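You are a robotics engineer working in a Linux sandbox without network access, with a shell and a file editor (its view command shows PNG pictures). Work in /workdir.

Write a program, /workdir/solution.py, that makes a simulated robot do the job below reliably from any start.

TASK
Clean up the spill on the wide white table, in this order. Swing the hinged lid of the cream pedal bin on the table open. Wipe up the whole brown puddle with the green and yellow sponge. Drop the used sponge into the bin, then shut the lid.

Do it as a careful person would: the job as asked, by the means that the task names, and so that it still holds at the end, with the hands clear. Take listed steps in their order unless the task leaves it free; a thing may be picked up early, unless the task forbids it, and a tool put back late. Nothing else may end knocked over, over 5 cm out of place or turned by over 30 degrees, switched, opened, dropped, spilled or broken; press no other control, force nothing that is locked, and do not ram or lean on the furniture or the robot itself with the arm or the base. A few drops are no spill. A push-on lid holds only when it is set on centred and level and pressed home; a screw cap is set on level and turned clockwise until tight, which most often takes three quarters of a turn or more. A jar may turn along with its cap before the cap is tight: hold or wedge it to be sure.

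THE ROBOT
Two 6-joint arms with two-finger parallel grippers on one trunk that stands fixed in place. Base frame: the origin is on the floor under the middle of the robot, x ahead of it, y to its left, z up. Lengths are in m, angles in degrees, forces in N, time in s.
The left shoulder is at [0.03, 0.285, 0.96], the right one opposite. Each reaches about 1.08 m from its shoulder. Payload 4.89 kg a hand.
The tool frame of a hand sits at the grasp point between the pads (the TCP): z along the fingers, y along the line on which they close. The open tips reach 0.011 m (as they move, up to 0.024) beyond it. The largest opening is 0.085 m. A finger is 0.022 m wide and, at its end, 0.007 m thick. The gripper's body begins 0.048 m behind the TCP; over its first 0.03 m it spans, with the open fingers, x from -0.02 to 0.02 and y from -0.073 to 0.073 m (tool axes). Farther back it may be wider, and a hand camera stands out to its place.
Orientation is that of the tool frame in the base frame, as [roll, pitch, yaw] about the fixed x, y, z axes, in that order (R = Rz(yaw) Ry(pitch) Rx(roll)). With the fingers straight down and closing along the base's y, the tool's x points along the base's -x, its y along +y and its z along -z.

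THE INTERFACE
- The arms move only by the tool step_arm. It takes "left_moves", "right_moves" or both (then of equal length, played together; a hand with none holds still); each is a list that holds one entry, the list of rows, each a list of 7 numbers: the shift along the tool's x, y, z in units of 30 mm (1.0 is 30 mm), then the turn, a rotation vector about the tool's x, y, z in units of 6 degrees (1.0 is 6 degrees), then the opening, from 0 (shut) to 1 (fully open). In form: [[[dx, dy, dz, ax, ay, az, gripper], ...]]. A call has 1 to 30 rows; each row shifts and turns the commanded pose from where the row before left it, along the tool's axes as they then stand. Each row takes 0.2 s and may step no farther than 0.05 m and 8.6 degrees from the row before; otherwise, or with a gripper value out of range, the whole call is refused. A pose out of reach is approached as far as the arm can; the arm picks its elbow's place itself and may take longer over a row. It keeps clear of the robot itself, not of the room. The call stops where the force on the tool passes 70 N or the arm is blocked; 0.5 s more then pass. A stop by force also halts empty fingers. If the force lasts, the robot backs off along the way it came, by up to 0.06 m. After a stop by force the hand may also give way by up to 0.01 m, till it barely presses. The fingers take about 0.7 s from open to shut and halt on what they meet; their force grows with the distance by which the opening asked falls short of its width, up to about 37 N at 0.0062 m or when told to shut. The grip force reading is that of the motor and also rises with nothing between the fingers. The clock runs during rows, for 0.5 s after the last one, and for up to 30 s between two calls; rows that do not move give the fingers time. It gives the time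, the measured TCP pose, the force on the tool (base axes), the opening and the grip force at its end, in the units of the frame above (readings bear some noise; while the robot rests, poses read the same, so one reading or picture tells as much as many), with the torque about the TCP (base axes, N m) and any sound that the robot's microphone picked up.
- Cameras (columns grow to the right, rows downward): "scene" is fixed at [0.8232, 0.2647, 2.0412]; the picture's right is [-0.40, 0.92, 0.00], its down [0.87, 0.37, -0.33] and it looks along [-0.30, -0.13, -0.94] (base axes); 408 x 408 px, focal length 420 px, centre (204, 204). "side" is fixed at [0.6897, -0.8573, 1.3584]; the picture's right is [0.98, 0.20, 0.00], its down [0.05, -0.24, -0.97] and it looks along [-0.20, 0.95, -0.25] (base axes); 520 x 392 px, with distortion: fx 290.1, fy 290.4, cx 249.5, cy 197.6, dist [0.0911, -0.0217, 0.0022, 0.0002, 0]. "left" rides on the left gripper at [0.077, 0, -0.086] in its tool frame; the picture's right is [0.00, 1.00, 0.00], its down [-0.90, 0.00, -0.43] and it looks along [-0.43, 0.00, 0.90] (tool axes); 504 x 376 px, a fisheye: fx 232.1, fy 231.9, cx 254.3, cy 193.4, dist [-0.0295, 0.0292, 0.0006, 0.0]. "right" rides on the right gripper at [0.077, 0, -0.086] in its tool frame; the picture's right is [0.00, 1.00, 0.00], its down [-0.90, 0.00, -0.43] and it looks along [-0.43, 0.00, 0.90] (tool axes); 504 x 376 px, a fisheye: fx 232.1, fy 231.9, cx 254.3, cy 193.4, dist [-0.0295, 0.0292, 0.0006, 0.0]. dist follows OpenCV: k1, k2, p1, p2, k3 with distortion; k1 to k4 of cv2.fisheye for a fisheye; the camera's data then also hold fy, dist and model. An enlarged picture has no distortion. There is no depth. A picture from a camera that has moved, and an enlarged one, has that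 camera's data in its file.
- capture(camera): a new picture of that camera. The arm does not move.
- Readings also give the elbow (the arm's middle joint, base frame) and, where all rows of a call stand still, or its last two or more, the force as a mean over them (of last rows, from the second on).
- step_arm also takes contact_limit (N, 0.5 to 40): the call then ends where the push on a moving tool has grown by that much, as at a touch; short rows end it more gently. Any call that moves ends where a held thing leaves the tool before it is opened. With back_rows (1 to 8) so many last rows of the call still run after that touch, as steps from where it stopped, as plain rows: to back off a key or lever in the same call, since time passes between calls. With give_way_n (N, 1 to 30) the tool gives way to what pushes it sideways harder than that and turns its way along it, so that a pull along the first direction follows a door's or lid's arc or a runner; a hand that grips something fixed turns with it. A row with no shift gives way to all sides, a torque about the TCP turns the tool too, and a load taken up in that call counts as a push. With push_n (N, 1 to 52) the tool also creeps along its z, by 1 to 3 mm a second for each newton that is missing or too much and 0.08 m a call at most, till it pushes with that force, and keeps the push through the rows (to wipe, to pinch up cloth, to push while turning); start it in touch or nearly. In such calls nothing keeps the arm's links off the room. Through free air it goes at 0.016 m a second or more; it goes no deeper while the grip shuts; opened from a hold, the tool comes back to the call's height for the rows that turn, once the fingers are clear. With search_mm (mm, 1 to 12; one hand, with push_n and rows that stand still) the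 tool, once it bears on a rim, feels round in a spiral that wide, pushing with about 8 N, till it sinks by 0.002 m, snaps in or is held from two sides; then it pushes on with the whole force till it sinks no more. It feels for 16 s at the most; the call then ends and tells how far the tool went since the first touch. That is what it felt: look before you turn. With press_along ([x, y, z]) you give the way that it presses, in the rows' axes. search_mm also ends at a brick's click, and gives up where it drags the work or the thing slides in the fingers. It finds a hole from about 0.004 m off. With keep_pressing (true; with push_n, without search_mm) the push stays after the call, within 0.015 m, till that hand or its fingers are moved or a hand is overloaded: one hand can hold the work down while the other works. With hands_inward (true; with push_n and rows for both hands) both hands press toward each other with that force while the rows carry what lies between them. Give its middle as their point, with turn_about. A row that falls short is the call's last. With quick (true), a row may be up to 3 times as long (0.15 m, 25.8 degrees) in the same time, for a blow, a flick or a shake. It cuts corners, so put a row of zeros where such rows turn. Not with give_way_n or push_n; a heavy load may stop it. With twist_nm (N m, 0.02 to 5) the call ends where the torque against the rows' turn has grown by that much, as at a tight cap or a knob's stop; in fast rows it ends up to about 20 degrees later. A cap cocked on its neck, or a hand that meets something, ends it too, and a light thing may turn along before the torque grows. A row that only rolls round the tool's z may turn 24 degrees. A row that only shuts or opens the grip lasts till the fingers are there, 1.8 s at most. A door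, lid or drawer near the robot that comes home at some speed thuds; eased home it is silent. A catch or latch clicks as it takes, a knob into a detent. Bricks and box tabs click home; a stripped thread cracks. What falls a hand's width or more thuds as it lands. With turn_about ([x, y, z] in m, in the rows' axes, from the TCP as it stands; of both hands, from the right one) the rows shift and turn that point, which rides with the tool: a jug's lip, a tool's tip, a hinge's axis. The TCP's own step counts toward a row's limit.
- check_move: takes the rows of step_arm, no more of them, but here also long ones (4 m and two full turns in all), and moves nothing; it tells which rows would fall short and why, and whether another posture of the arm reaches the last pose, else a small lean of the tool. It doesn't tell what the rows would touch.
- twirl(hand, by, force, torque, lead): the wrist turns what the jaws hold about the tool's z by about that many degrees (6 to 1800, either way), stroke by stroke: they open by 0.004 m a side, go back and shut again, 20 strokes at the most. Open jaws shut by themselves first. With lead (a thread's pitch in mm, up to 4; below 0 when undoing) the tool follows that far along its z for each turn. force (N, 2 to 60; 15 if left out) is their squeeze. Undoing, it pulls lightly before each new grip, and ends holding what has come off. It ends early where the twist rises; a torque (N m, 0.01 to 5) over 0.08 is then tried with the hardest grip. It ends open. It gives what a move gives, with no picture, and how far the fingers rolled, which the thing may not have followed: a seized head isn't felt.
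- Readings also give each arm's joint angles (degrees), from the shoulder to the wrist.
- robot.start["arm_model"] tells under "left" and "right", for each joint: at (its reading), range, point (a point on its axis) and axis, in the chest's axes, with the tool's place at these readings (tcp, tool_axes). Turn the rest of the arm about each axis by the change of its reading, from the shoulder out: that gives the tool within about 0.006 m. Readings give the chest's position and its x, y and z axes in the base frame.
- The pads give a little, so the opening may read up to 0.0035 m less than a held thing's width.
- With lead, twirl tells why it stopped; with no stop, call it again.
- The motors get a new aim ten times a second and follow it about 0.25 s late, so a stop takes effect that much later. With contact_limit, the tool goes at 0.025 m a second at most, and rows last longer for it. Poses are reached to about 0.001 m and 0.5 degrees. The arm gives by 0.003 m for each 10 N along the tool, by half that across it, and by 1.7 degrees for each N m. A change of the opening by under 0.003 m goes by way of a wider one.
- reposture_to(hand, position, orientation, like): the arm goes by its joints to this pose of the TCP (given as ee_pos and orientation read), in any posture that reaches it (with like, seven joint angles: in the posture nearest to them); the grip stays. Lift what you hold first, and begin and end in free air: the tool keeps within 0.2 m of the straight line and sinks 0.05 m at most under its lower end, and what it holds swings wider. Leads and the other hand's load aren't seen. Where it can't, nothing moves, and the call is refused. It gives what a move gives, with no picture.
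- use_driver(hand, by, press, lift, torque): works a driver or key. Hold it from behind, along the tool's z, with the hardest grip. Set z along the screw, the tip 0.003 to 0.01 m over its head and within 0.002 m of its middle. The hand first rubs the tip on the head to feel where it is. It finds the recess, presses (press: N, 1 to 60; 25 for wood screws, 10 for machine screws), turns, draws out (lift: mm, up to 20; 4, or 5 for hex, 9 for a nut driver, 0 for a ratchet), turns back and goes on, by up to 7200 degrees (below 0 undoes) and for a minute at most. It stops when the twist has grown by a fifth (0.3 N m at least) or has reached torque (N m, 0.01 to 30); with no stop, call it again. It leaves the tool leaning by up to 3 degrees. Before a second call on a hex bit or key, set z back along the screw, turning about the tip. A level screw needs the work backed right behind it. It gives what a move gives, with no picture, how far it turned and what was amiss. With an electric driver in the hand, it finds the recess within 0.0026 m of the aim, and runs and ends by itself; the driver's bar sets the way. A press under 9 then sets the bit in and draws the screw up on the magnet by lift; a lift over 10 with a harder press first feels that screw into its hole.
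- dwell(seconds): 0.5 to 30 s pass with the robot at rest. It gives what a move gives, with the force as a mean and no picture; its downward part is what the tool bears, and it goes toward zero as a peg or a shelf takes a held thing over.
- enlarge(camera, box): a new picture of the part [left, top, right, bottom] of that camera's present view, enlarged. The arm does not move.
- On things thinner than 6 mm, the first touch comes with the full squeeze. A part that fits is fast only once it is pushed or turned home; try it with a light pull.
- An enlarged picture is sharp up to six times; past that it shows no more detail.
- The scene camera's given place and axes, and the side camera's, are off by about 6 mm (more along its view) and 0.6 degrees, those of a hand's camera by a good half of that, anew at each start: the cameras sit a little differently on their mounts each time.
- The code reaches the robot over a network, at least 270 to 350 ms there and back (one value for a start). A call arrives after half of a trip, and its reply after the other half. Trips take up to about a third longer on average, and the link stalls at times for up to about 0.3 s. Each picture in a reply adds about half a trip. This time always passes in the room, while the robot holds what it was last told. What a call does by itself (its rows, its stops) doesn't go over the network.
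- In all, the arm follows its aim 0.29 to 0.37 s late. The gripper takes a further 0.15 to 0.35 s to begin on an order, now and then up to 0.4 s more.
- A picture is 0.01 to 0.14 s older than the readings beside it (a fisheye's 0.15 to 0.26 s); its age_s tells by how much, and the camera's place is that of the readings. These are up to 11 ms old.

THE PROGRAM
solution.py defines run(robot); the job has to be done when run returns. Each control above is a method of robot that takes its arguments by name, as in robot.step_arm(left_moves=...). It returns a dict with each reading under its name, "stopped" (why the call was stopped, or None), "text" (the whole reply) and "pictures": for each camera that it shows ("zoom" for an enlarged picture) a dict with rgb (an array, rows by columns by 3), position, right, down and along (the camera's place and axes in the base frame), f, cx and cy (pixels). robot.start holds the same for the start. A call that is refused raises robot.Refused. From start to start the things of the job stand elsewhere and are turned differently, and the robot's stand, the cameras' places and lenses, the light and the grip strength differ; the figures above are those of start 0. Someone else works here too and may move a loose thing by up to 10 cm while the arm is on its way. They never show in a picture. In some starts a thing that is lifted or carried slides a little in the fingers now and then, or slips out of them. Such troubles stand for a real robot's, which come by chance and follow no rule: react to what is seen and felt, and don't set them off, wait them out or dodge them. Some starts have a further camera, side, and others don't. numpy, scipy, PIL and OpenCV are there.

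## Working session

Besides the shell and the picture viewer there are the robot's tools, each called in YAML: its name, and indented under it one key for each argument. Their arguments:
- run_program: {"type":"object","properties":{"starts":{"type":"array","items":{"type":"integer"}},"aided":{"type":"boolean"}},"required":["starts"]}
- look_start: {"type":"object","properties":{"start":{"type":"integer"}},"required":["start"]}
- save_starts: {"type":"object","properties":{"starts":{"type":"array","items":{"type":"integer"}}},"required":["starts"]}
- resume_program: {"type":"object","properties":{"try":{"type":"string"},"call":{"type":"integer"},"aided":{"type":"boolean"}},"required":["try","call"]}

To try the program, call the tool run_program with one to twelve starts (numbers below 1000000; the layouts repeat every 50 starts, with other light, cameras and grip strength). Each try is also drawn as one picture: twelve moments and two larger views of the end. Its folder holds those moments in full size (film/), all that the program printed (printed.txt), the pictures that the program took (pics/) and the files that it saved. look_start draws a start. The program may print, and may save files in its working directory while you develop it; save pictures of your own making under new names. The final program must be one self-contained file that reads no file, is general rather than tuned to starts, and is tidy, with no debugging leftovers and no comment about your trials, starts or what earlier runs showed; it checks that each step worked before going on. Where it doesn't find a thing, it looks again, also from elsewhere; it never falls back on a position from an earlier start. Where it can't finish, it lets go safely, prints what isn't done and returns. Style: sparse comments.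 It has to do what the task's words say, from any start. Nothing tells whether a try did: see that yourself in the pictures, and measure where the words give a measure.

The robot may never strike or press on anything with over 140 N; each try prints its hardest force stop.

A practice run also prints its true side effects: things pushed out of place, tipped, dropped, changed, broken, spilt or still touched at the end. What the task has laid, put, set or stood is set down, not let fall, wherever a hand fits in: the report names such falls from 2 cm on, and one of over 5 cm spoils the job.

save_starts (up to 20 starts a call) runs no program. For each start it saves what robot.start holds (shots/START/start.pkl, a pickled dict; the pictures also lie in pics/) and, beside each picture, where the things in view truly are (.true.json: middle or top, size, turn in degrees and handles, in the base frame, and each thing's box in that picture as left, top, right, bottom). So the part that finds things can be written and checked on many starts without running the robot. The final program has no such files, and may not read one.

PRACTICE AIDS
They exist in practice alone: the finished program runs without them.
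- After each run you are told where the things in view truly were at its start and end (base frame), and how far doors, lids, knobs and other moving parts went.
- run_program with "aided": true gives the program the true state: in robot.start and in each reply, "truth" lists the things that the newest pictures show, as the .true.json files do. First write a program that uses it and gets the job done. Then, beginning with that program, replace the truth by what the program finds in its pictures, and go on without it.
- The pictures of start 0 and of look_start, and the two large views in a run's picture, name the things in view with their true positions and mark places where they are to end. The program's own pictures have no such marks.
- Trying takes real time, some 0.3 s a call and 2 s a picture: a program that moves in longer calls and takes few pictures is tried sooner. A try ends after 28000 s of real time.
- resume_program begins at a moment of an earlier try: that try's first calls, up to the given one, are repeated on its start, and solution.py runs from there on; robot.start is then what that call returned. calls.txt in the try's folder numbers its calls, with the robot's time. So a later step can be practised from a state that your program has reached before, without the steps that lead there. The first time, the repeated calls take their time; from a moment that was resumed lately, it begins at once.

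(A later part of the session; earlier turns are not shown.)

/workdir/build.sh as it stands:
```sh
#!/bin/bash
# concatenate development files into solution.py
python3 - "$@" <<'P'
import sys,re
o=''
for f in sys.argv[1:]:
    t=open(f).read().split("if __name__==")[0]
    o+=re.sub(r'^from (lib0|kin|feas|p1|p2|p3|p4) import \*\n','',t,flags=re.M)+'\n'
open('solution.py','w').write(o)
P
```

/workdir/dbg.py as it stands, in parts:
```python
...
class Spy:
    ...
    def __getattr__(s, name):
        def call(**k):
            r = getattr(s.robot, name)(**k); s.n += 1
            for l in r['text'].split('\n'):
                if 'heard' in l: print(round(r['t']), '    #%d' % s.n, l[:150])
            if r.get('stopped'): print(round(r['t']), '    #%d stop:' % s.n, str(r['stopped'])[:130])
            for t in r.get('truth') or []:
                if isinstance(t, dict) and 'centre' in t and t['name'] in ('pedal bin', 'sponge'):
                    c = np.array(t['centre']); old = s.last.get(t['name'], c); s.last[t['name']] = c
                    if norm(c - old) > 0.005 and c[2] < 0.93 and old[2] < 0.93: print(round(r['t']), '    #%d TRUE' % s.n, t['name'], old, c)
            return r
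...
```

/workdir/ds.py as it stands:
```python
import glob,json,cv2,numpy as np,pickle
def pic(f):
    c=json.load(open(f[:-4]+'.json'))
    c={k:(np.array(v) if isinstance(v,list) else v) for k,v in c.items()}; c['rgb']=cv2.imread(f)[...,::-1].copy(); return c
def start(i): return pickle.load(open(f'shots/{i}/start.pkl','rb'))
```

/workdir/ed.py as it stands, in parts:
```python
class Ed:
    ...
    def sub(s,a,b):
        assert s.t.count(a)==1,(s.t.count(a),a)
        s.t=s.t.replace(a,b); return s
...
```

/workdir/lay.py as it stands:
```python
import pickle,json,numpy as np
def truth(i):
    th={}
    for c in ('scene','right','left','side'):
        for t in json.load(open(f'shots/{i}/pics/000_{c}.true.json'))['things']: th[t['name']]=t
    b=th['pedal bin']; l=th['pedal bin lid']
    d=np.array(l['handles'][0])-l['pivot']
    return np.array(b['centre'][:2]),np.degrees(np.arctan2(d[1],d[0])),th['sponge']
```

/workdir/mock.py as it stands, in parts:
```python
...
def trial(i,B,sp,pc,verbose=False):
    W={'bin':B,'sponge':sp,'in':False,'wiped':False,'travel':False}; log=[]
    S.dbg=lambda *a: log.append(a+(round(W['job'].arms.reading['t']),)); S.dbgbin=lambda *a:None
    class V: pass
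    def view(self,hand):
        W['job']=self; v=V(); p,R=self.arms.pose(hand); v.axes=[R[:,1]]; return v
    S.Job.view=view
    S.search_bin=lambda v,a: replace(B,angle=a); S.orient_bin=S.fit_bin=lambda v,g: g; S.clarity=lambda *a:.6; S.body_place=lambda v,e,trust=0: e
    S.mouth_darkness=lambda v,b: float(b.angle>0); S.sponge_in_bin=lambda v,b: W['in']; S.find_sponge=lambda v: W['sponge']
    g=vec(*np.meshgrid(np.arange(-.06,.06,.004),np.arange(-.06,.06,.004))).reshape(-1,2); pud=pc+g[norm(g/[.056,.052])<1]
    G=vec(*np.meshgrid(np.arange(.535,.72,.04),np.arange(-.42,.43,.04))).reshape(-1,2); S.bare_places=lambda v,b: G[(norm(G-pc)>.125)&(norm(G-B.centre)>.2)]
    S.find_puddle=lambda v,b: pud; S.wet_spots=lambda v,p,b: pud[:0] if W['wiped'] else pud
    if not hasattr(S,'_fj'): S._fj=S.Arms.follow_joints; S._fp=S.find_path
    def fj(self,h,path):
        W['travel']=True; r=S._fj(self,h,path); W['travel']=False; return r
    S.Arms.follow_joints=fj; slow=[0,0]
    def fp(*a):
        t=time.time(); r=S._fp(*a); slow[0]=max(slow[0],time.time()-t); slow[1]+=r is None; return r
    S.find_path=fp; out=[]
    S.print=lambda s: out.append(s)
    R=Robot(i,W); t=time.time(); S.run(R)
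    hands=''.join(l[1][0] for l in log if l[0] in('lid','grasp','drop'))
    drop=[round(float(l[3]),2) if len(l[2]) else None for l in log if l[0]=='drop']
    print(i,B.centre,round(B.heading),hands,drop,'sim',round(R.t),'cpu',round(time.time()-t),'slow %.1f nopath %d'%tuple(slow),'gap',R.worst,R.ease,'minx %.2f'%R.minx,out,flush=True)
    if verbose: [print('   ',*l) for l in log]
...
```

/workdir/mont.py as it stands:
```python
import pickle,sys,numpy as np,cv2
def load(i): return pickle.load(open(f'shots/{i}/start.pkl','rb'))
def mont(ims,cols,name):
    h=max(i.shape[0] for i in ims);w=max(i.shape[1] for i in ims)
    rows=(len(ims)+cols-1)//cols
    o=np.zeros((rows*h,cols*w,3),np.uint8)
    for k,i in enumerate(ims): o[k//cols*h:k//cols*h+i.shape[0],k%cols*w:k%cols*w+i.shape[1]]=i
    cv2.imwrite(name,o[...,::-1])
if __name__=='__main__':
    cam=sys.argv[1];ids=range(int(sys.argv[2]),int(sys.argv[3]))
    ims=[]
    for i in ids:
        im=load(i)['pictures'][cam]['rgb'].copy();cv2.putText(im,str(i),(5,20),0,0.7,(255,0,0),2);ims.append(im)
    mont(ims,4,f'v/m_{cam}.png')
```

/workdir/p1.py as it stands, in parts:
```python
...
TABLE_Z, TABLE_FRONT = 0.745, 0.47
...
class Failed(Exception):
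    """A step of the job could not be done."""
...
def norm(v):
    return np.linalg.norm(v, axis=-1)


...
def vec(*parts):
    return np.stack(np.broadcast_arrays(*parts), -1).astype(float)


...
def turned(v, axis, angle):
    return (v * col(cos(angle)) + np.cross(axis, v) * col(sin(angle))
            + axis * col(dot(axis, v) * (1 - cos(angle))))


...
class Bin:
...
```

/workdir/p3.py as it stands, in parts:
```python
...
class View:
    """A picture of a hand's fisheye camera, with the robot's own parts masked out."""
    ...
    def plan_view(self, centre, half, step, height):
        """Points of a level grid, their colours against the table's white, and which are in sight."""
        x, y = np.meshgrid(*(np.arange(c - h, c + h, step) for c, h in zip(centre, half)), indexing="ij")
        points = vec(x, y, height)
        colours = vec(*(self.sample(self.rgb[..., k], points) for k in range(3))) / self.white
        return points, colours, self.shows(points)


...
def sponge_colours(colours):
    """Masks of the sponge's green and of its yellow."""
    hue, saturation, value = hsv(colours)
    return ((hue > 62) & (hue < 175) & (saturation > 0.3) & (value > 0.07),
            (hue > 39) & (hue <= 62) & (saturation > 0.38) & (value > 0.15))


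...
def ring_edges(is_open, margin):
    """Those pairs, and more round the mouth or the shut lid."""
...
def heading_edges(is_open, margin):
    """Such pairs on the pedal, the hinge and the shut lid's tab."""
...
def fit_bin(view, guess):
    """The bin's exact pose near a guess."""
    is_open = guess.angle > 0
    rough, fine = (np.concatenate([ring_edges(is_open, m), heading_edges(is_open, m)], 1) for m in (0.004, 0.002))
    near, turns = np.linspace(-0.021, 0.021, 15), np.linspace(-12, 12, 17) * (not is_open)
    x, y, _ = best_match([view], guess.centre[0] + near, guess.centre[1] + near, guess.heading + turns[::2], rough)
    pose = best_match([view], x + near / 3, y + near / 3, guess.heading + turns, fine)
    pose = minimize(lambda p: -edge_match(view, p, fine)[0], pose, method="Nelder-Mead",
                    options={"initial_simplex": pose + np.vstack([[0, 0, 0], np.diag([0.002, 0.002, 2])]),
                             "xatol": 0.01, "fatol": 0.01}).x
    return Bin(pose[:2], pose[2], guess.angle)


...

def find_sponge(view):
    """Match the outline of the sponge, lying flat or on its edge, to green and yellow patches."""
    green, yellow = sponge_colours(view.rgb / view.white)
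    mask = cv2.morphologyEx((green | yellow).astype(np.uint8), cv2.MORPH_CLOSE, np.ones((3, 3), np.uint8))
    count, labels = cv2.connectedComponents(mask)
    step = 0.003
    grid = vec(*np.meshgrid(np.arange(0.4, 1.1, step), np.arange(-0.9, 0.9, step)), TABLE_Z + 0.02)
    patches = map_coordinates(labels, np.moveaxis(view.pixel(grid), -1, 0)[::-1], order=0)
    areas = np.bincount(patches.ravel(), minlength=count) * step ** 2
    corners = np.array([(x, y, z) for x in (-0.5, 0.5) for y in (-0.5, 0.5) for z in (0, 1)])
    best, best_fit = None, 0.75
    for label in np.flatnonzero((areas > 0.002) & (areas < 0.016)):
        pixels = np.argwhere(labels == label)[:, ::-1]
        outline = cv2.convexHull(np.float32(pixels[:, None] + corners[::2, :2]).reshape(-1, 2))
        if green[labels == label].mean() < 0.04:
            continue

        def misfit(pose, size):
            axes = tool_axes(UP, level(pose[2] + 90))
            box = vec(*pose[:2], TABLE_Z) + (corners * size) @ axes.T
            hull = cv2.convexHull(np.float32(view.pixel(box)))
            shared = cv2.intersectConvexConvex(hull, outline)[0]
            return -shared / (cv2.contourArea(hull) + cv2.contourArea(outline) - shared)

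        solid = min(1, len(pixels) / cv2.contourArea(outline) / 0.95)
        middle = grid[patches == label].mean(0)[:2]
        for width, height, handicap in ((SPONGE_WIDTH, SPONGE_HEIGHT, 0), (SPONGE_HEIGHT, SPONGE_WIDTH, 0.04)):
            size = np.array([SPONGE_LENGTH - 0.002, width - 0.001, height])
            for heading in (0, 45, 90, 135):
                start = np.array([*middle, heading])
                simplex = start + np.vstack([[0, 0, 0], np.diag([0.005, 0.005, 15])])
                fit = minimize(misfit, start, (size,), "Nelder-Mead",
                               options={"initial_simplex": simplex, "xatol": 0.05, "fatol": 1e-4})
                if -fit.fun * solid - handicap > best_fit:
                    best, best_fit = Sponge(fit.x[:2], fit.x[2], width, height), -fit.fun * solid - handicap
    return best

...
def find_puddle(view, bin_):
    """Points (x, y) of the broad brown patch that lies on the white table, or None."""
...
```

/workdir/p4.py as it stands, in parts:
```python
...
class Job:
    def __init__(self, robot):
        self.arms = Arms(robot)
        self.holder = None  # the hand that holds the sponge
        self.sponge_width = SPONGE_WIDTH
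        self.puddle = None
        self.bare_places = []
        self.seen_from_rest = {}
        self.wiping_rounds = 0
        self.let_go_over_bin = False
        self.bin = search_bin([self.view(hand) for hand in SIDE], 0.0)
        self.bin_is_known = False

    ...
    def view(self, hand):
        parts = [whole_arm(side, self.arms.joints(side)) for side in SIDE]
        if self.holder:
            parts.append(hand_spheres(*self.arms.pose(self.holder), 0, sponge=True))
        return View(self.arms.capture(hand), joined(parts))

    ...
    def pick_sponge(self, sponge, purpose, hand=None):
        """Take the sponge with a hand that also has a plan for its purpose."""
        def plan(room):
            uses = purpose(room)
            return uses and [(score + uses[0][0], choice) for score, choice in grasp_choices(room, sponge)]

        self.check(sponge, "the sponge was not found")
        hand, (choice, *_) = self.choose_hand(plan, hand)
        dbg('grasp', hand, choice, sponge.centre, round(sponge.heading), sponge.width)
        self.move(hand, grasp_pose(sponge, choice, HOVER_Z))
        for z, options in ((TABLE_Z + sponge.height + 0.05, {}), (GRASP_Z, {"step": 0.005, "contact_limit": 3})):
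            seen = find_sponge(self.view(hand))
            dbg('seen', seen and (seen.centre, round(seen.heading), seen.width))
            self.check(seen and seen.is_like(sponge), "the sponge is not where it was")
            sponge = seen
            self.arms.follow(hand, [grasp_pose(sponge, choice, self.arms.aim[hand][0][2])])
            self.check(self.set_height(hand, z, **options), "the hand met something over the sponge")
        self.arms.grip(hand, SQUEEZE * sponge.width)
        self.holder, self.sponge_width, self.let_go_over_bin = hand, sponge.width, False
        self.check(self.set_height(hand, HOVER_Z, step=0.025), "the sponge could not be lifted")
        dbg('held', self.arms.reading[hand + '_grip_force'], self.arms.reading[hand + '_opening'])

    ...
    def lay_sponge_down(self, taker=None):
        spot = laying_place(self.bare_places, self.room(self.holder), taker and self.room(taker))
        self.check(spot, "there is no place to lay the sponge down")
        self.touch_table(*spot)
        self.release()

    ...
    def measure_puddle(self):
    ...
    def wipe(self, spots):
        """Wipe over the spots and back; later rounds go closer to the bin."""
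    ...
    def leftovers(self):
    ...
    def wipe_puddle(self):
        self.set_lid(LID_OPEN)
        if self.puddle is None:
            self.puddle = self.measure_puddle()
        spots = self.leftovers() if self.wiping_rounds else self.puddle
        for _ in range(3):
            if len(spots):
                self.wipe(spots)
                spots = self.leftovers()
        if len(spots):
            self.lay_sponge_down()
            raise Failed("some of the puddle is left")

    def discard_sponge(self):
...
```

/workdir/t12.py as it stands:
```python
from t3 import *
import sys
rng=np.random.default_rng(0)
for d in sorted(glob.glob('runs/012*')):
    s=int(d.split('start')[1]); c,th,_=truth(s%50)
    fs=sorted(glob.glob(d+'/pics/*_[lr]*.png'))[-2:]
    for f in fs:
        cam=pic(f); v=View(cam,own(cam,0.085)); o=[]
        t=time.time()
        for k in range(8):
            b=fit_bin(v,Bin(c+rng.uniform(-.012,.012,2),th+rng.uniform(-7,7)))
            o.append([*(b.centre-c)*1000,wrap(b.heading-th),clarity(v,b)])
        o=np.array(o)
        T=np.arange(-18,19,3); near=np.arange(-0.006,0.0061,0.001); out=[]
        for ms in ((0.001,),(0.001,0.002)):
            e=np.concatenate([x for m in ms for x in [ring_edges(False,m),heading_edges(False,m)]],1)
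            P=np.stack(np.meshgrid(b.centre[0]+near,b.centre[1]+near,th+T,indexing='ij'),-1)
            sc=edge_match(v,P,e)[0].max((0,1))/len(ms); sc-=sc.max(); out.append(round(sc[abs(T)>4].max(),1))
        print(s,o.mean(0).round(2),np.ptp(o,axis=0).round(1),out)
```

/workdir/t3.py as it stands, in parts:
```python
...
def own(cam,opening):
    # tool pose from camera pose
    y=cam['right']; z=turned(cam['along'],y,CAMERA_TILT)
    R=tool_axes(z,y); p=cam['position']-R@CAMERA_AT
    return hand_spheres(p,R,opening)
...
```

View /workdir/v/m.png

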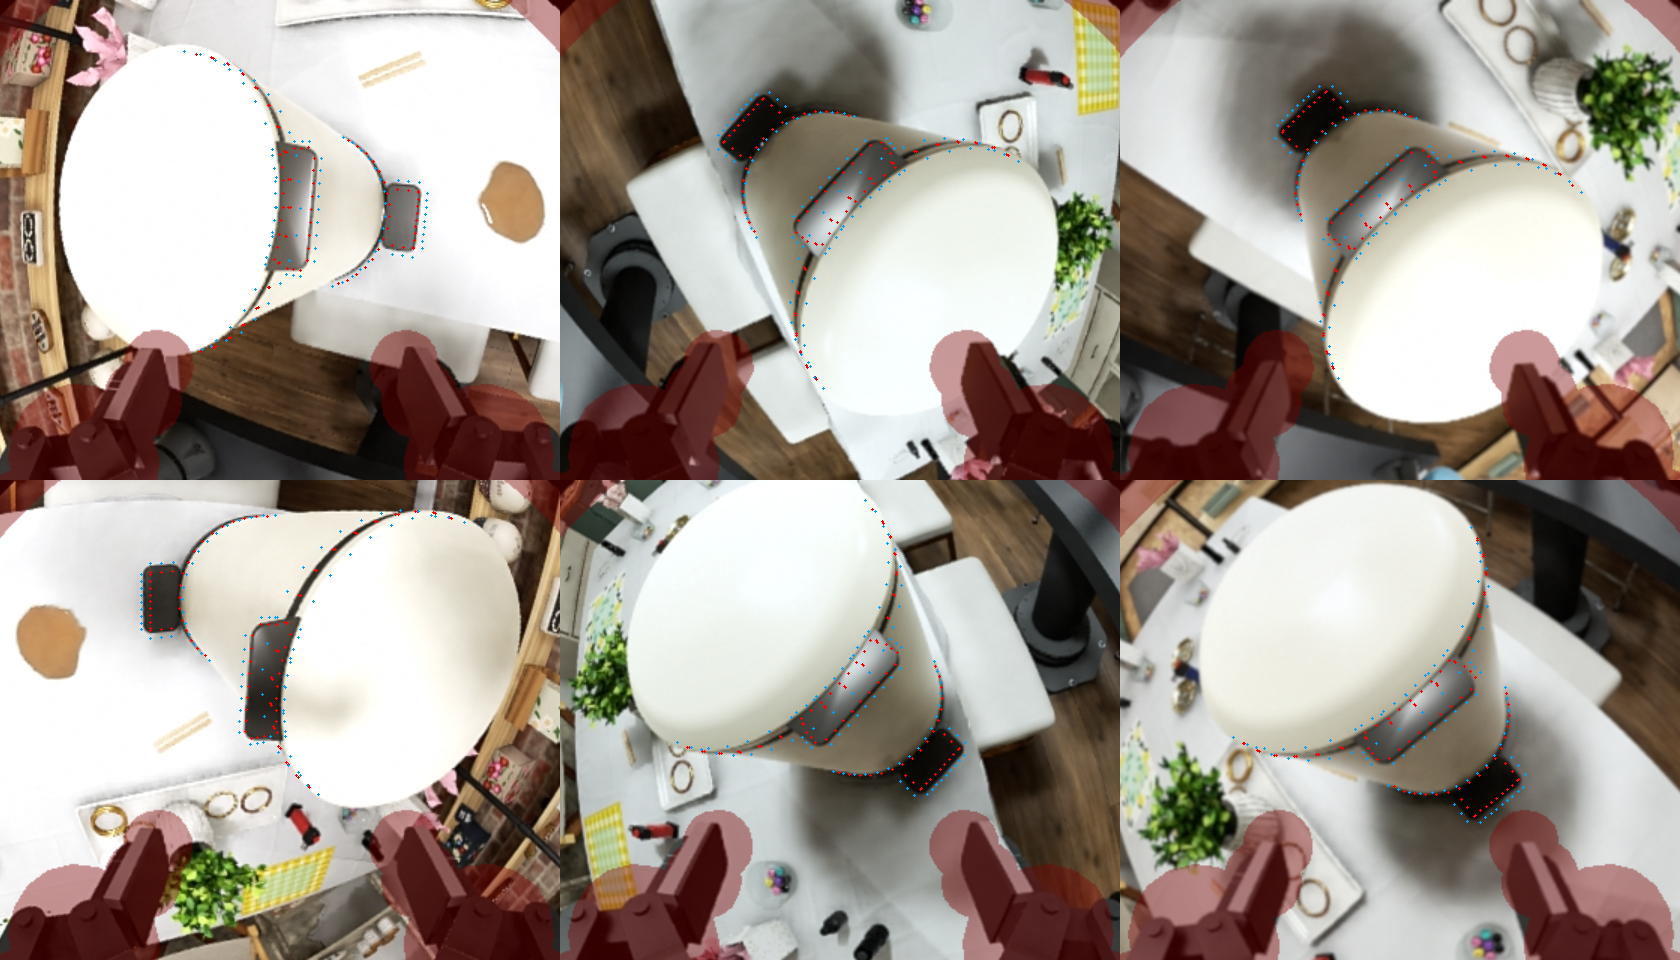

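```bash
cd /workdir && python3 - <<'E'
from ed import Ed
with Ed('p3.py') as e:
    e.sub('''    rough, fine = (np.concatenate([ring_edges(is_open, m), heading_edges(is_open, m)], 1) for m in (0.004, 0.002))
''','''    fine = np.concatenate([ring_edges(is_open, 0.002), heading_edges(is_open, 0.002)], 1)
    rough = np.concatenate([ring_edges(is_open, 0.004), heading_edges(is_open, 0.004), fine], 1)
''')
    e.sub('''def find_sponge(view):
    """Match the outline of the sponge, lying flat or on its edge, to green and yellow patches."""
''','''def find_sponge(view, near=None):
    """Match the outline of the sponge, lying flat or on its edge, to green and yellow patches.

    A patch has to show some green unless it lies near the given place.
    """
''')
    e.sub('''        if green[labels == label].mean() < 0.04:
            continue
''','''        middle = grid[patches == label].mean(0)[:2]
        if green[labels == label].mean() < 0.04 and (near is None or norm(middle - near) > 0.04):
            continue
''')
    e.sub('''        middle = grid[patches == label].mean(0)[:2]
        for width''','''        for width''')
with Ed('p4.py') as e:
    e.sub("seen = find_sponge(self.view(hand))","seen = find_sponge(self.view(hand), near=sponge.centre)")
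    e.sub('''            self.puddle = self.measure_puddle()
        spots = self.leftovers() if self.wiping_rounds else self.puddle
        for _ in range(3):
            if len(spots):
                self.wipe(spots)
                spots = self.leftovers()
        if len(spots):
            self.lay_sponge_down()
            raise Failed("some of the puddle is left")
''','''            self.puddle = self.wet = self.measure_puddle()
        for _ in range(3):
            self.wipe(self.wet)
            self.wet = self.leftovers()
            if not len(self.wet):
                return
            self.puddle = np.vstack([self.puddle, self.wet])
        self.lay_sponge_down()
        raise Failed("some of the puddle is left")
''')
    e.sub("        self.puddle = None\n","        self.puddle = self.wet = None  # points of the whole puddle, and of what is left of it\n")
with Ed('mock.py') as e:
    e.sub("S.find_sponge=lambda v: W['sponge']","S.find_sponge=lambda v,near=None: W['sponge']")
with Ed('dbg.py') as e:
    e.sub("if norm(c - old) > 0.005 and c[2] < 0.93 and old[2] < 0.93:","if norm(c - old) > 0.005 and max(r['left_grip_force'], r['right_grip_force']) < 1.5:")
    e.sub("if r.get('stopped'):","if r.get('stopped') and k.get('contact_limit') != 1.5:")
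E
python3 t12.py | cut -c1-60 | head -8; ./build.sh p1.py p2.py p3.py dbg.py p4.py; python3 mock.py "[21]"
```

```text
1 [-3.01  1.44  1.61  0.64] [2.3 0.1 0.9 0. ] [np.float32(-1
1 [1.41 0.97 0.15 0.87] [1.1 0.4 0.3 0. ] [np.float32(-12.4)
10 [-0.44  1.37 -0.05  0.51] [0. 0. 0. 0.] [np.float32(-7.6)
10 [ 3.14 -4.08 -0.04  0.5 ] [0.  0.1 0.  0. ] [np.float32(-
11 [-2.    6.12  0.74  0.84] [0.1 0.2 0.2 0. ] [np.float32(-
11 [-1.96 -0.93  0.83  0.89] [0.5 0.2 0.4 0. ] [np.float32(-
12 [-1.73  0.36 -0.05  0.67] [0.2 0.1 0.4 0. ] [np.float32(-
12 [2.39 1.12 0.39 0.89] [0. 0. 0. 0.] [np.float32(-12.7), n
21 [0.706 0.305] 92 lrrl [0.31] sim 168 cpu 52 slow 0.9 nopath 0 gap (0.025, 117) (0.38, 1, 'r', (26, 15, 22, 36, 89, 23)) minx 0.55 ['All done.']
```

run_program:
  starts: [1017,2021,3024,4030,5032,6038,70019,80022]

```text
start 1017: the program ran to its end; ended at 278 s after 73 calls; force stops 0; side effects: none; picture: runs/013_start1017/film.png
truly, at the start (base frame, m): pedal bin lid middle [0.59, 0.315, 1.108], turned to -0.0 degrees (shut 0.0, open 94.0); sponge middle [0.538, -0.268, 0.761]; pedal bin middle [0.59, 0.316, 0.917], turned 12.0 degrees
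truly, at the end (base frame, m): pedal bin lid middle [0.59, 0.315, 1.108], turned to -0.0 degrees (shut 0.0, open 94.0); sponge middle [0.59, 0.322, 0.785]; pedal bin middle [0.59, 0.316, 0.917], turned 12.0 degrees
truly, parts that move: pedal bin lid turns from 0 (shut) to 94 (open) degrees: -0 at the start, -0 to 89.8 on the way, -0 at the end; pedal turns from 0 (shut) to 6 (open) degrees: -0 at the start, -0 to -0 on the way, -0 at the end; jet lighter trigger slides from 0 (shut) to 2 (open) mm: -0 at the start, -0 to -0 on the way, -0 at the end; ultraviolet torch button slides from 0 (shut) to 2 (open) mm: -0 at the start, -0 to -0 on the way, -0 at the end
18 rest [0.594 0.308] -78 0.0 
32 darkness 0.0
32 top [0.594 0.313] -78 0.0 
49 one [0.586 0.317] -77.8 0.0 0.78
49 two [0.593 0.32 ] -78.5 0.0 0.9
49 mean [0.59  0.319] -78.2 0.0 
49 lid right [ 63.971  76.912   0.    -48.269   0.557   0.202]
88 swung [1.1, -0.8, -1.1]
111 darkness 1.0
120 puddle [ 0.662 -0.079] 2050 [ 0.659 -0.078] 2183
120 grasp right [33.315  0.    32.132] [ 0.539 -0.269] 213 0.06
143 seen (array([ 0.535, -0.267]), 33, 0.06)
147 seen (array([ 0.537, -0.266]), 33, 0.06)
157 held 5.9 0.0431
166 touch True [ 0.685 -0.124  0.783]
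180 wiped True 61 [ 0.684 -0.126  0.779] 7.4
184 wet 0
184 drop right [  0.    -93.334   0.     83.597  24.234  66.023] 0.9185142220493058
196     #55 heard: thud
217 darkness 1.0
217 lid left [84.891 81.932 28.648 -0.353 20.475 -0.434]
255 swung [0.4, 0.9, -0.6]
268 darkness 0.0
All done.

start 2021: the program ran to its end; ended at 258 s after 68 calls; force stops 0; side effects: none; picture: runs/013_start2021/film.png
truly, at the start (base frame, m): pedal bin lid middle [0.706, 0.306, 1.108], turned to -0.0 degrees (shut 0.0, open 94.0); sponge middle [0.739, -0.398, 0.761]; pedal bin middle [0.706, 0.305, 0.917], turned -178.0 degrees
truly, at the end (base frame, m): pedal bin lid middle [0.706, 0.306, 1.108], turned to -0.0 degrees (shut 0.0, open 94.0); sponge middle [0.73, 0.276, 0.785]; pedal bin middle [0.706, 0.305, 0.917], turned -178.0 degrees
truly, parts that move: pedal bin lid turns from 0 (shut) to 94 (open) degrees: -0 at the start, -0 to 89.7 on the way, -0 at the end; pedal turns from 0 (shut) to 6 (open) degrees: -0 at the start, -0 to -0 on the way, -0 at the end; ultraviolet torch button slides from 0 (shut) to 2 (open) mm: -0 at the start, -0 to -0 on the way, -0 at the end; jet lighter trigger slides from 0 (shut) to 2 (open) mm: -0 at the start, -0 to -0 on the way, -0 at the end
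17 rest [0.706 0.313] 93 0.0 
32 darkness 0.0
32 top [0.706 0.308] 93 0.0 
48 one [0.708 0.306] 92.0 0.0 0.45
48 two [0.702 0.3  ] 90.8 0.0 0.48
48 mean [0.705 0.303] 91.4 0.0 
48 lid left [  6.712 -26.971   7.087   0.76    0.364  -0.398]
77 swung [-0.3, -0.1, -1.0]
92 darkness 1.0
106 puddle [ 0.665 -0.072] 1968 [ 0.663 -0.073] 2288
106 grasp right [252.671   0.     97.041] [ 0.744 -0.395] 73 0.06
123 seen (array([ 0.742, -0.397]), 73, 0.06)
127 seen (array([ 0.741, -0.398]), 75, 0.06)
138 held 5.3 0.044
148 touch True [ 0.709 -0.109  0.784]
165 wiped True 73 [ 0.708 -0.107  0.782] 7.5
170 wet 0
170 drop right [  0.002 144.565   0.014  11.708  52.514  22.624] 0.29183251848756153
188     #52 heard: thud
206 darkness 1.0
206 lid left [  4.93  -27.258   7.065   0.944  -0.448  -0.618]
239 swung [-0.6, 0.1, 0.4]
254 darkness 0.0
All done.

start 3024: the program ran to its end; ended at 271 s after 75 calls; force stops 0; side effects: none; picture: runs/013_start3024/film.png
truly, at the start (base frame, m): pedal bin lid middle [0.623, 0.158, 1.108], turned to -0.0 degrees (shut 0.0, open 94.0); sponge middle [0.5, -0.254, 0.761]; pedal bin middle [0.622, 0.159, 0.917], turned 41.0 degrees
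truly, at the end (base frame, m): pedal bin lid middle [0.623, 0.158, 1.108], turned to -0.0 degrees (shut 0.0, open 94.0); sponge middle [0.658, 0.157, 0.785]; pedal bin middle [0.622, 0.159, 0.917], turned 41.0 degrees
truly, parts that move: pedal bin lid turns from 0 (shut) to 94 (open) degrees: -0 at the start, -0 to 90.2 on the way, -0 at the end; pedal turns from 0 (shut) to 6 (open) degrees: -0 at the start, -0 to -0 on the way, -0 at the end; jet lighter trigger slides from 0 (shut) to 2 (open) mm: -0 at the start, -0 to -0 on the way, -0 at the end
18 rest [0.623 0.156] -48 0.0 
32 darkness 0.0
32 top [0.618 0.161] -48 0.0 
48 one [0.617 0.162] -47.3 0.0 0.66
48 two [0.626 0.162] -50.2 0.0 0.9
48 mean [0.622 0.162] -48.7 0.0 
48 lid right [81.687 80.542  0.018 -0.432 28.293 -0.23 ]
85 swung [-0.5, 0.1, -0.4]
107 darkness 1.0
115 puddle [ 0.659 -0.085] 2161 [ 0.659 -0.077] 2345
115 grasp right [99.656  0.    32.132] [ 0.499 -0.261] 100 0.06
135 seen None
While wiping up the puddle: the sponge is not where it was.
135 grasp right [101.34    0.     32.132] [ 0.5   -0.254] 101 0.06
140 seen None
While wiping up the puddle: the sponge is not where it was.
140 grasp right [101.382   0.     32.132] [ 0.5   -0.254] 101 0.06
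146 seen (array([ 0.496, -0.248]), 100, 0.06)
149 seen (array([ 0.498, -0.248]), 101, 0.06)
159 held 6.0 0.0445
173 touch True [ 0.699 -0.111  0.78 ]
190 wiped True 73 [ 0.702 -0.112  0.778] 7.2
196 wet 0
196 drop right [  0.    -40.428  -0.    -14.34    5.38   31.927] 0.9817322281487761
209     #60 heard: thud
214 darkness 1.0
214 lid right [69.299 63.73   0.    -2.927 -1.956  0.401]
246 swung [0.6, -0.5, 0.0]
260 darkness 0.0
All done.

start 4030: the program ran to its end; ended at 266 s after 69 calls; force stops 0; side effects: none; picture: runs/013_start4030/film.png
truly, at the start (base frame, m): pedal bin lid middle [0.691, 0.351, 1.108], turned to -0.0 degrees (shut 0.0, open 94.0); sponge middle [0.831, -0.128, 0.761]; pedal bin middle [0.692, 0.351, 0.917], turned -93.0 degrees
truly, at the end (base frame, m): pedal bin lid middle [0.691, 0.351, 1.108], turned to -0.0 degrees (shut 0.0, open 94.0); sponge middle [0.698, 0.392, 0.785]; pedal bin middle [0.692, 0.351, 0.917], turned -94.0 degrees
truly, parts that move: pedal bin lid turns from 0 (shut) to 94 (open) degrees: -0 at the start, -0 to 90 on the way, -0 at the end; pedal turns from 0 (shut) to 6 (open) degrees: -0 at the start, -0 to -0 on the way, -0 at the end; jet lighter trigger slides from 0 (shut) to 2 (open) mm: -0 at the start, -0 to -0 on the way, -0 at the end
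18 rest [0.695 0.353] 177 0.0 
33 darkness 0.0
33 top [0.695 0.348] 171 0.0 
50 one [0.697 0.351] 176.8 0.0 0.62
50 two [0.69  0.351] 176.7 0.0 0.58
50 mean [0.694 0.351] 176.8 0.0 
50 lid left [-29.125 -27.329   8.894 -33.11   -0.612  -1.   ]
82 swung [0.4, 0.1, 0.5]
94 darkness 1.0
102 puddle [ 0.658 -0.034] 1927 [ 0.659 -0.026] 2301
102 grasp right [231.06    0.     51.058] [ 0.832 -0.13 ] 51 0.06
122 seen (array([ 0.831, -0.129]), 57, 0.06)
125 seen (array([ 0.83 , -0.129]), 57, 0.06)
135 held 6.4 0.0434
144 touch True [ 0.703 -0.057  0.783]
161 wiped True 73 [ 0.704 -0.061  0.78 ] 7.7
167 wet 0
167 drop right [  0.    134.33    0.025  78.637  56.296  77.798] 0.728220725905433
184     #51 heard: thud
203 darkness 1.0
203 lid left [-27.83  -44.711   9.558 -28.809  -0.21   -0.194]
240 swung [1.7, 0.1, 0.4]
255 darkness 0.0
All done.

start 5032: the program ran to its end; ended at 268 s after 69 calls; force stops 0; side effects: none; picture: runs/013_start5032/film.png
truly, at the start (base frame, m): pedal bin lid middle [0.779, 0.374, 1.108], turned to -0.0 degrees (shut 0.0, open 94.0); sponge middle [0.591, -0.494, 0.761]; pedal bin middle [0.779, 0.375, 0.917], turned 1.0 degrees
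truly, at the end (base frame, m): pedal bin lid middle [0.779, 0.374, 1.108], turned to -0.0 degrees (shut 0.0, open 94.0); sponge middle [0.811, 0.442, 0.816]; pedal bin middle [0.779, 0.375, 0.917], turned 1.0 degrees
truly, parts that move: pedal bin lid turns from 0 (shut) to 94 (open) degrees: -0 at the start, -0 to 90.8 on the way, -0 at the end; pedal turns from 0 (shut) to 6 (open) degrees: -0 at the start, -0 to -0 on the way, -0 at the end; ultraviolet torch button slides from 0 (shut) to 2 (open) mm: -0 at the start, -0 to -0 on the way, -0 at the end; jet lighter trigger slides from 0 (shut) to 2 (open) mm: -0 at the start, -0 to -0 on the way, -0 at the end
19 rest [0.778 0.377] 150 0.0 
33 darkness 0.0
33 top [0.778 0.377] -90 0.0 
50 one [0.778 0.38 ] -88.9 0.0 0.84
50 two [0.782 0.378] -89.1 0.0 0.92
50 mean [0.78  0.379] -89.0 0.0 
50 lid left [78.422 70.769  0.     0.396 19.07  -0.445]
83 swung [0.5, 0.2, -0.5]
96 darkness 1.0
103 puddle [ 0.66  -0.027] 2084 [ 0.663 -0.026] 2234
103 grasp right [-346.706    0.      48.343] [ 0.59  -0.493] 13 0.06
128 seen (array([ 0.592, -0.495]), 194, 0.06)
131 seen (array([ 0.593, -0.496]), 14, 0.06)
141 held 6.0 0.043
151 touch True [ 0.686 -0.074  0.783]
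165 wiped True 61 [ 0.686 -0.074  0.78 ] 7.1
170 wet 0
170 drop right [   0.045 -125.724    0.061  237.994   62.181   46.465] 0.24937393525739393
184     #51 heard: thud
201 darkness 1.0
201 lid left [76.858 63.135  0.526  3.709 14.856 -0.142]
241 swung [0.5, 0.5, -0.5]
257 darkness 0.0
All done.

start 6038: the program ran to its end; ended at 255 s after 65 calls; force stops 0; side effects: none; picture: runs/013_start6038/film.png
truly, at the start (base frame, m): pedal bin lid middle [0.623, 0.169, 1.108], turned to -0.0 degrees (shut 0.0, open 94.0); sponge middle [0.666, -0.446, 0.761]; pedal bin middle [0.623, 0.168, 0.917], turned 152.0 degrees
truly, at the end (base frame, m): pedal bin lid middle [0.623, 0.169, 1.108], turned to -0.0 degrees (shut 0.0, open 94.0); sponge middle [0.638, 0.208, 0.785]; pedal bin middle [0.623, 0.168, 0.917], turned 152.0 degrees
truly, parts that move: pedal bin lid turns from 0 (shut) to 94 (open) degrees: -0 at the start, -0 to 90.1 on the way, -0 at the end; pedal turns from 0 (shut) to 6 (open) degrees: -0 at the start, -0 to -0 on the way, -0 at the end; jet lighter trigger slides from 0 (shut) to 2 (open) mm: -0 at the start, -0 to -0 on the way, -0 at the end; ultraviolet torch button slides from 0 (shut) to 2 (open) mm: -0 at the start, -0 to -0 on the way, -0 at the end
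17 rest [0.618 0.169] 63 0.0 
32 darkness 0.0
32 top [0.623 0.164] 63 0.0 
48 one [0.621 0.171] 62.4 0.0 0.5
48 two [0.623 0.164] 62.8 0.0 0.51
48 mean [0.622 0.167] 62.6 0.0 
48 lid left [ -7.896 -23.651   0.      0.603   0.996  -0.627]
78 swung [0.9, 0.6, -0.2]
91 darkness 1.0
109 puddle [ 0.657 -0.084] 1989 [ 0.66  -0.078] 2216
109 grasp right [197.263   0.    -64.094] [ 0.664 -0.442] 197 0.06
117 seen (array([ 0.663, -0.448]), 16, 0.06)
121 seen (array([ 0.663, -0.448]), 17, 0.06)
130 held 5.7 0.044
142 touch True [ 0.62  -0.117  0.784]
159 wiped True 73 [ 0.618 -0.115  0.78 ] 6.2
167 wet 0
167 drop right [  0.    115.713   0.126  66.66   19.314  27.187] 0.4218736723127614
182     #49 heard: thud
202 darkness 1.0
202 lid left [-11.517 -20.751   3.907  -0.264  -1.049  -0.299]
235 swung [-0.1, 0.4, -0.4]
250 darkness 0.0
All done.

start 70019: the program ran to its end; ended at 247 s after 66 calls; force stops 0; side effects: none; picture: runs/013_start70019/film.png
truly, at the start (base frame, m): pedal bin lid middle [0.613, 0.337, 1.108], turned to -0.0 degrees (shut 0.0, open 94.0); sponge middle [0.831, -0.385, 0.761]; pedal bin middle [0.612, 0.336, 0.917], turned 132.0 degrees
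truly, at the end (base frame, m): pedal bin lid middle [0.613, 0.337, 1.108], turned to -0.0 degrees (shut 0.0, open 94.0); sponge middle [0.588, 0.385, 0.785]; pedal bin middle [0.612, 0.336, 0.917], turned 132.0 degrees
truly, parts that move: pedal bin lid turns from 0 (shut) to 94 (open) degrees: -0 at the start, -0 to 89.9 on the way, -0 at the end; pedal turns from 0 (shut) to 6 (open) degrees: -0 at the start, -0 to -0 on the way, -0 at the end; ultraviolet torch button slides from 0 (shut) to 2 (open) mm: -0 at the start, -0 to -0 on the way, -0 at the end; jet lighter trigger slides from 0 (shut) to 2 (open) mm: -0 at the start, -0 to -0 on the way, -0 at the end
17 rest [0.618 0.332] 42 0.0 
31 darkness 0.0
31 top [0.618 0.332] 42 0.0 
47 one [0.608 0.335] 40.8 0.0 0.53
47 two [0.611 0.336] 40.4 0.0 0.43
47 mean [0.61  0.335] 40.6 0.0 
47 lid left [-42.745 -44.171   8.687  -2.479  -2.68   -0.675]
78 swung [0.1, 0.1, 0.4]
91 darkness 1.0
101 puddle [ 0.665 -0.072] 1948 [ 0.66  -0.079] 2270
101 grasp right [264.085   0.    180.   ] [ 0.834 -0.382] 84 0.06
119 seen (array([ 0.833, -0.385]), 83, 0.06)
122 seen (array([ 0.833, -0.386]), 82, 0.06)
131 held 6.1 0.0433
142 touch True [ 0.711 -0.101  0.783]
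160 wiped True 79 [ 0.714 -0.1    0.781] 6.8
165 wet 0
165 drop right [  0.003  21.034   0.016 118.908  59.993 115.256] 0.4601529132168185
180     #50 heard: thud
198 darkness 1.0
198 lid left [-43.063 -44.09    8.921  -1.537  -1.472  -0.687]
229 swung [0.4, 0.5, 0.5]
242 darkness 0.0
All done.

start 80022: the program ran to its end; ended at 267 s after 68 calls; force stops 0; side effects: none; picture: runs/013_start80022/film.png
truly, at the start (base frame, m): pedal bin lid middle [0.656, 0.373, 1.108], turned to -0.0 degrees (shut 0.0, open 94.0); sponge middle [0.865, -0.176, 0.761]; pedal bin middle [0.656, 0.374, 0.917], turned 12.0 degrees
truly, at the end (base frame, m): pedal bin lid middle [0.656, 0.373, 1.108], turned to -0.0 degrees (shut 0.0, open 94.0); sponge middle [0.653, 0.41, 0.785]; pedal bin middle [0.656, 0.374, 0.917], turned 12.0 degrees
truly, parts that move: pedal bin lid turns from 0 (shut) to 94 (open) degrees: -0 at the start, -0 to 90.6 on the way, -0 at the end; pedal turns from 0 (shut) to 6 (open) degrees: -0 at the start, -0 to -0 on the way, -0 at the end; jet lighter trigger slides from 0 (shut) to 2 (open) mm: -0 at the start, -0 to -0 on the way, -0 at the end; ultraviolet torch button slides from 0 (shut) to 2 (open) mm: -0 at the start, -0 to -0 on the way, -0 at the end
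17 rest [0.655 0.367] -78 0.0 
32 darkness 0.0
32 top [0.655 0.377] -78 0.0 
48 one [0.653 0.382] -78.2 0.0 0.88
48 two [0.658 0.374] -78.2 0.0 0.9
48 mean [0.656 0.378] -78.2 0.0 
48 lid left [83.184 64.905 11.02   1.972 18.407 -0.925]
80 swung [-0.5, 0.1, 0.3]
93 darkness 1.0
102 puddle [ 0.659 -0.071] 2080 [ 0.666 -0.079] 2218
102 grasp right [-174.708    0.     138.318] [ 0.862 -0.173] 185 0.06
123 seen (array([ 0.866, -0.175]), 183, 0.06)
127 seen (array([ 0.865, -0.175]), 4, 0.06)
137 held 6.7 0.0438
146 touch True [ 0.695 -0.121  0.781]
163 wiped True 71 [ 0.697 -0.121  0.778] 7.2
168 wet 0
168 drop right [ 0.001 71.287  0.013 78.775 49.416 77.015] 0.7858748165329159
182     #50 heard: thud
203 darkness 1.0
203 lid left [82.857 69.127 13.932  1.045 21.098 -1.   ]
242 swung [0.3, -1.0, -0.8]
256 darkness 0.0
All done.
```

```bash
cd /workdir && python3 chk.py runs/013_start{1017,2021,3024,4030} && cp v/m.png v/m2.png && python3 chk.py runs/013_start{5032,6038,70019,80022}; ls runs/013_start3024/pics | grep png | tr '\n' ' '
```

```text
000_left.png 000_right.png 000_scene.png 000_side.png 001_left.png 002_right.png 007_left.png 008_right.png 011_left.png 014_left.png 017_left.png 024_left.png 036_left.png 037_right.png 040_left.png 041_right.png 047_right.png 048_right.png 049_left.png 051_right.png 053_right.png 054_left.png 056_right.png 060_right.png 066_left.png 078_right.png 081_left.png 084_right.png 087_left.png 098_right.png 
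```

View /workdir/v/m2.png

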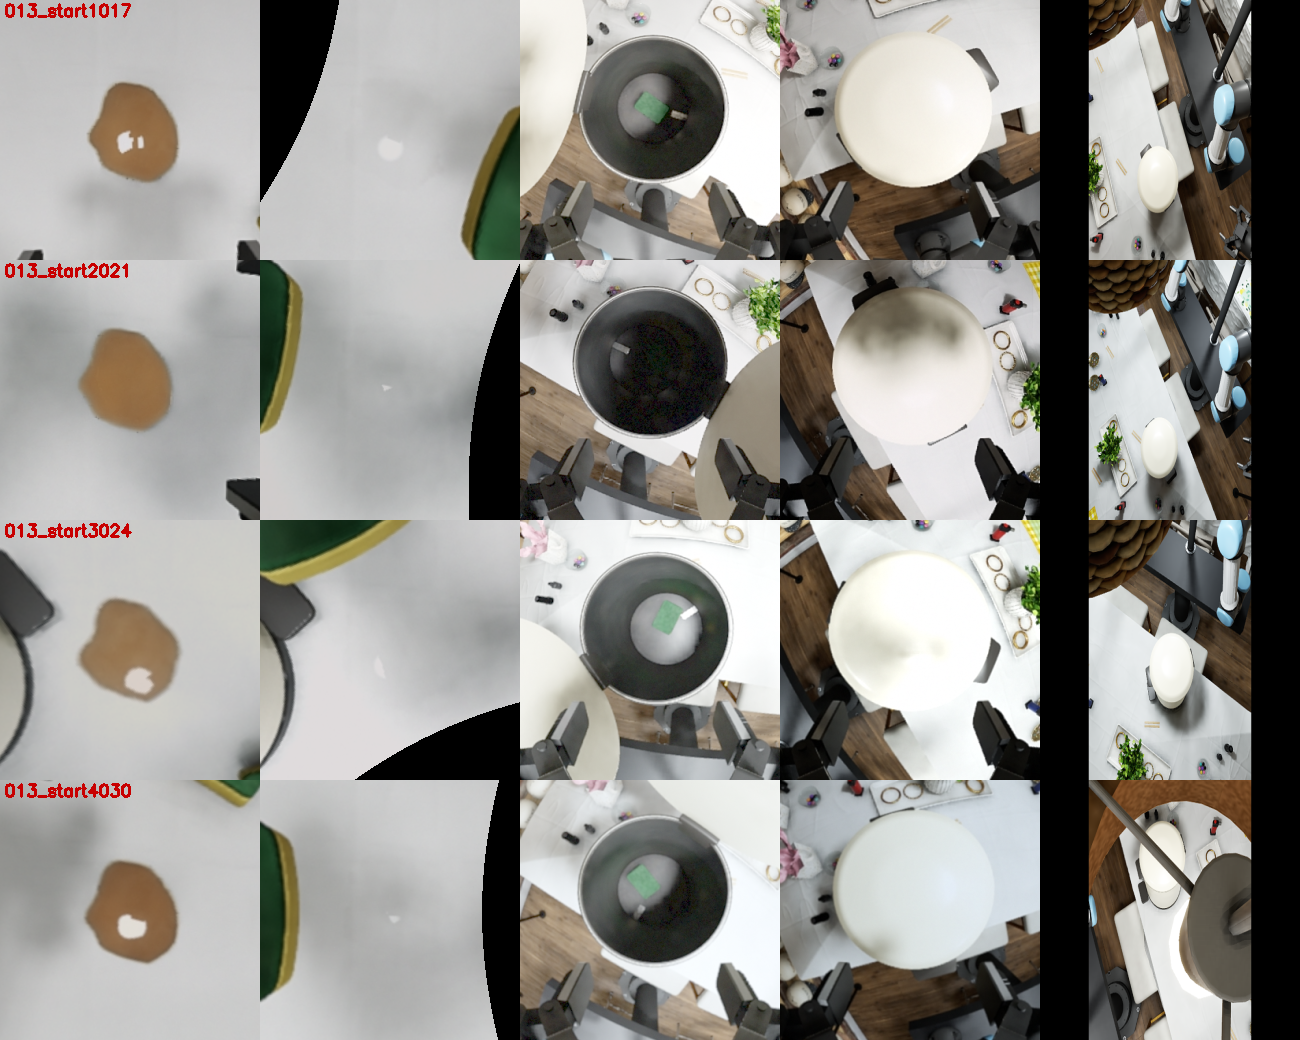

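View /workdir/v/m.png

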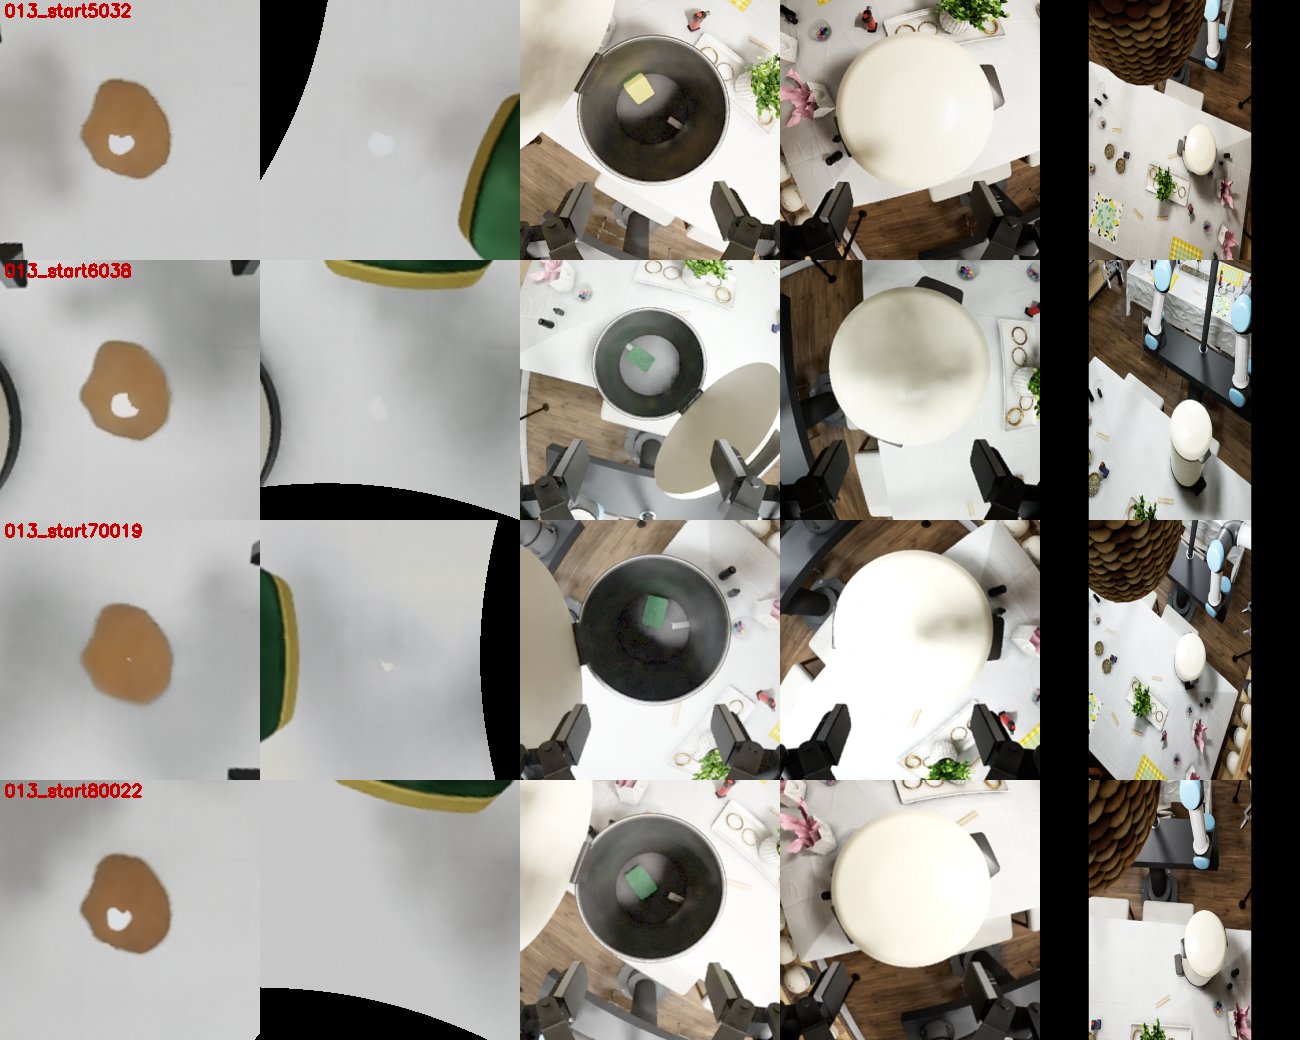

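```bash
cd /workdir && cat > t14.py <<'E'
from t3 import *
import sys
ims=[]
for f in sys.argv[1:]:
    cam=pic(f); v=View(cam,own(cam,0.085)); g,y=sponge_colours(v.rgb/v.white)
    m=np.zeros_like(cam['rgb']); m[g]=(0,200,0); m[y]=(255,255,0)
    s=find_sponge(v); print(f,v.white,s)
    ims+=[cam['rgb'],m]
mont(ims[::2]+ims[1::2],len(ims)//2,'v/m.png')
E
python3 t14.py runs/013_start3024/pics/{047,051,056}_right.png
cat > t15.py <<'E'
from t3 import *
from chk import tool
ims=[]
for d in sorted(glob.glob('runs/013*')):
    fs=sorted(f for f in glob.glob(d+'/pics/*.png') if f.endswith(('left.png','right.png')))
    V=[View(c,own(c,0.085)) for c in map(pic,fs)]
    far=Bin(np.array([5.,5.]),0.)
    pc=next(p for p in (find_puddle(v,far) for v in V[:2]) if p is not None).mean(0); T=vec(*pc,TABLE_Z)
    def off(v,deg):
        w=T-v.eye; w/=norm(w); return norm(w-turned(v.axes[2],v.axes[0],deg))
    v=[v for v in V if off(v,30)<0.06 and norm(T-v.eye)<0.52][-1]
    P,C,seen=v.plan_view(pc,(.09,.09),.0006,TABLE_Z); C=cv2.GaussianBlur(C,(0,0),2)
    g=C.mean(2); ch=(C[...,0]-C[...,2])/(g+1e-3); ch-=np.median(ch)
    ims+=[np.clip(128+np.dstack([g-np.median(g)]*3)*1000,0,255).astype(np.uint8),np.clip(128+np.dstack([ch]*3)*3000,0,255).astype(np.uint8)]
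mont(ims,4,'v/m2.png')
E
python3 t15.py
```

```text
runs/013_start3024/pics/047_right.png [254. 254. 254.] None
runs/013_start3024/pics/051_right.png [255. 255. 255.] None
runs/013_start3024/pics/056_right.png [248. 251. 250.] Sponge(centre=array([ 0.496, -0.248]), heading=np.float64(99.86008002891404), width=0.06, height=0.032)
```

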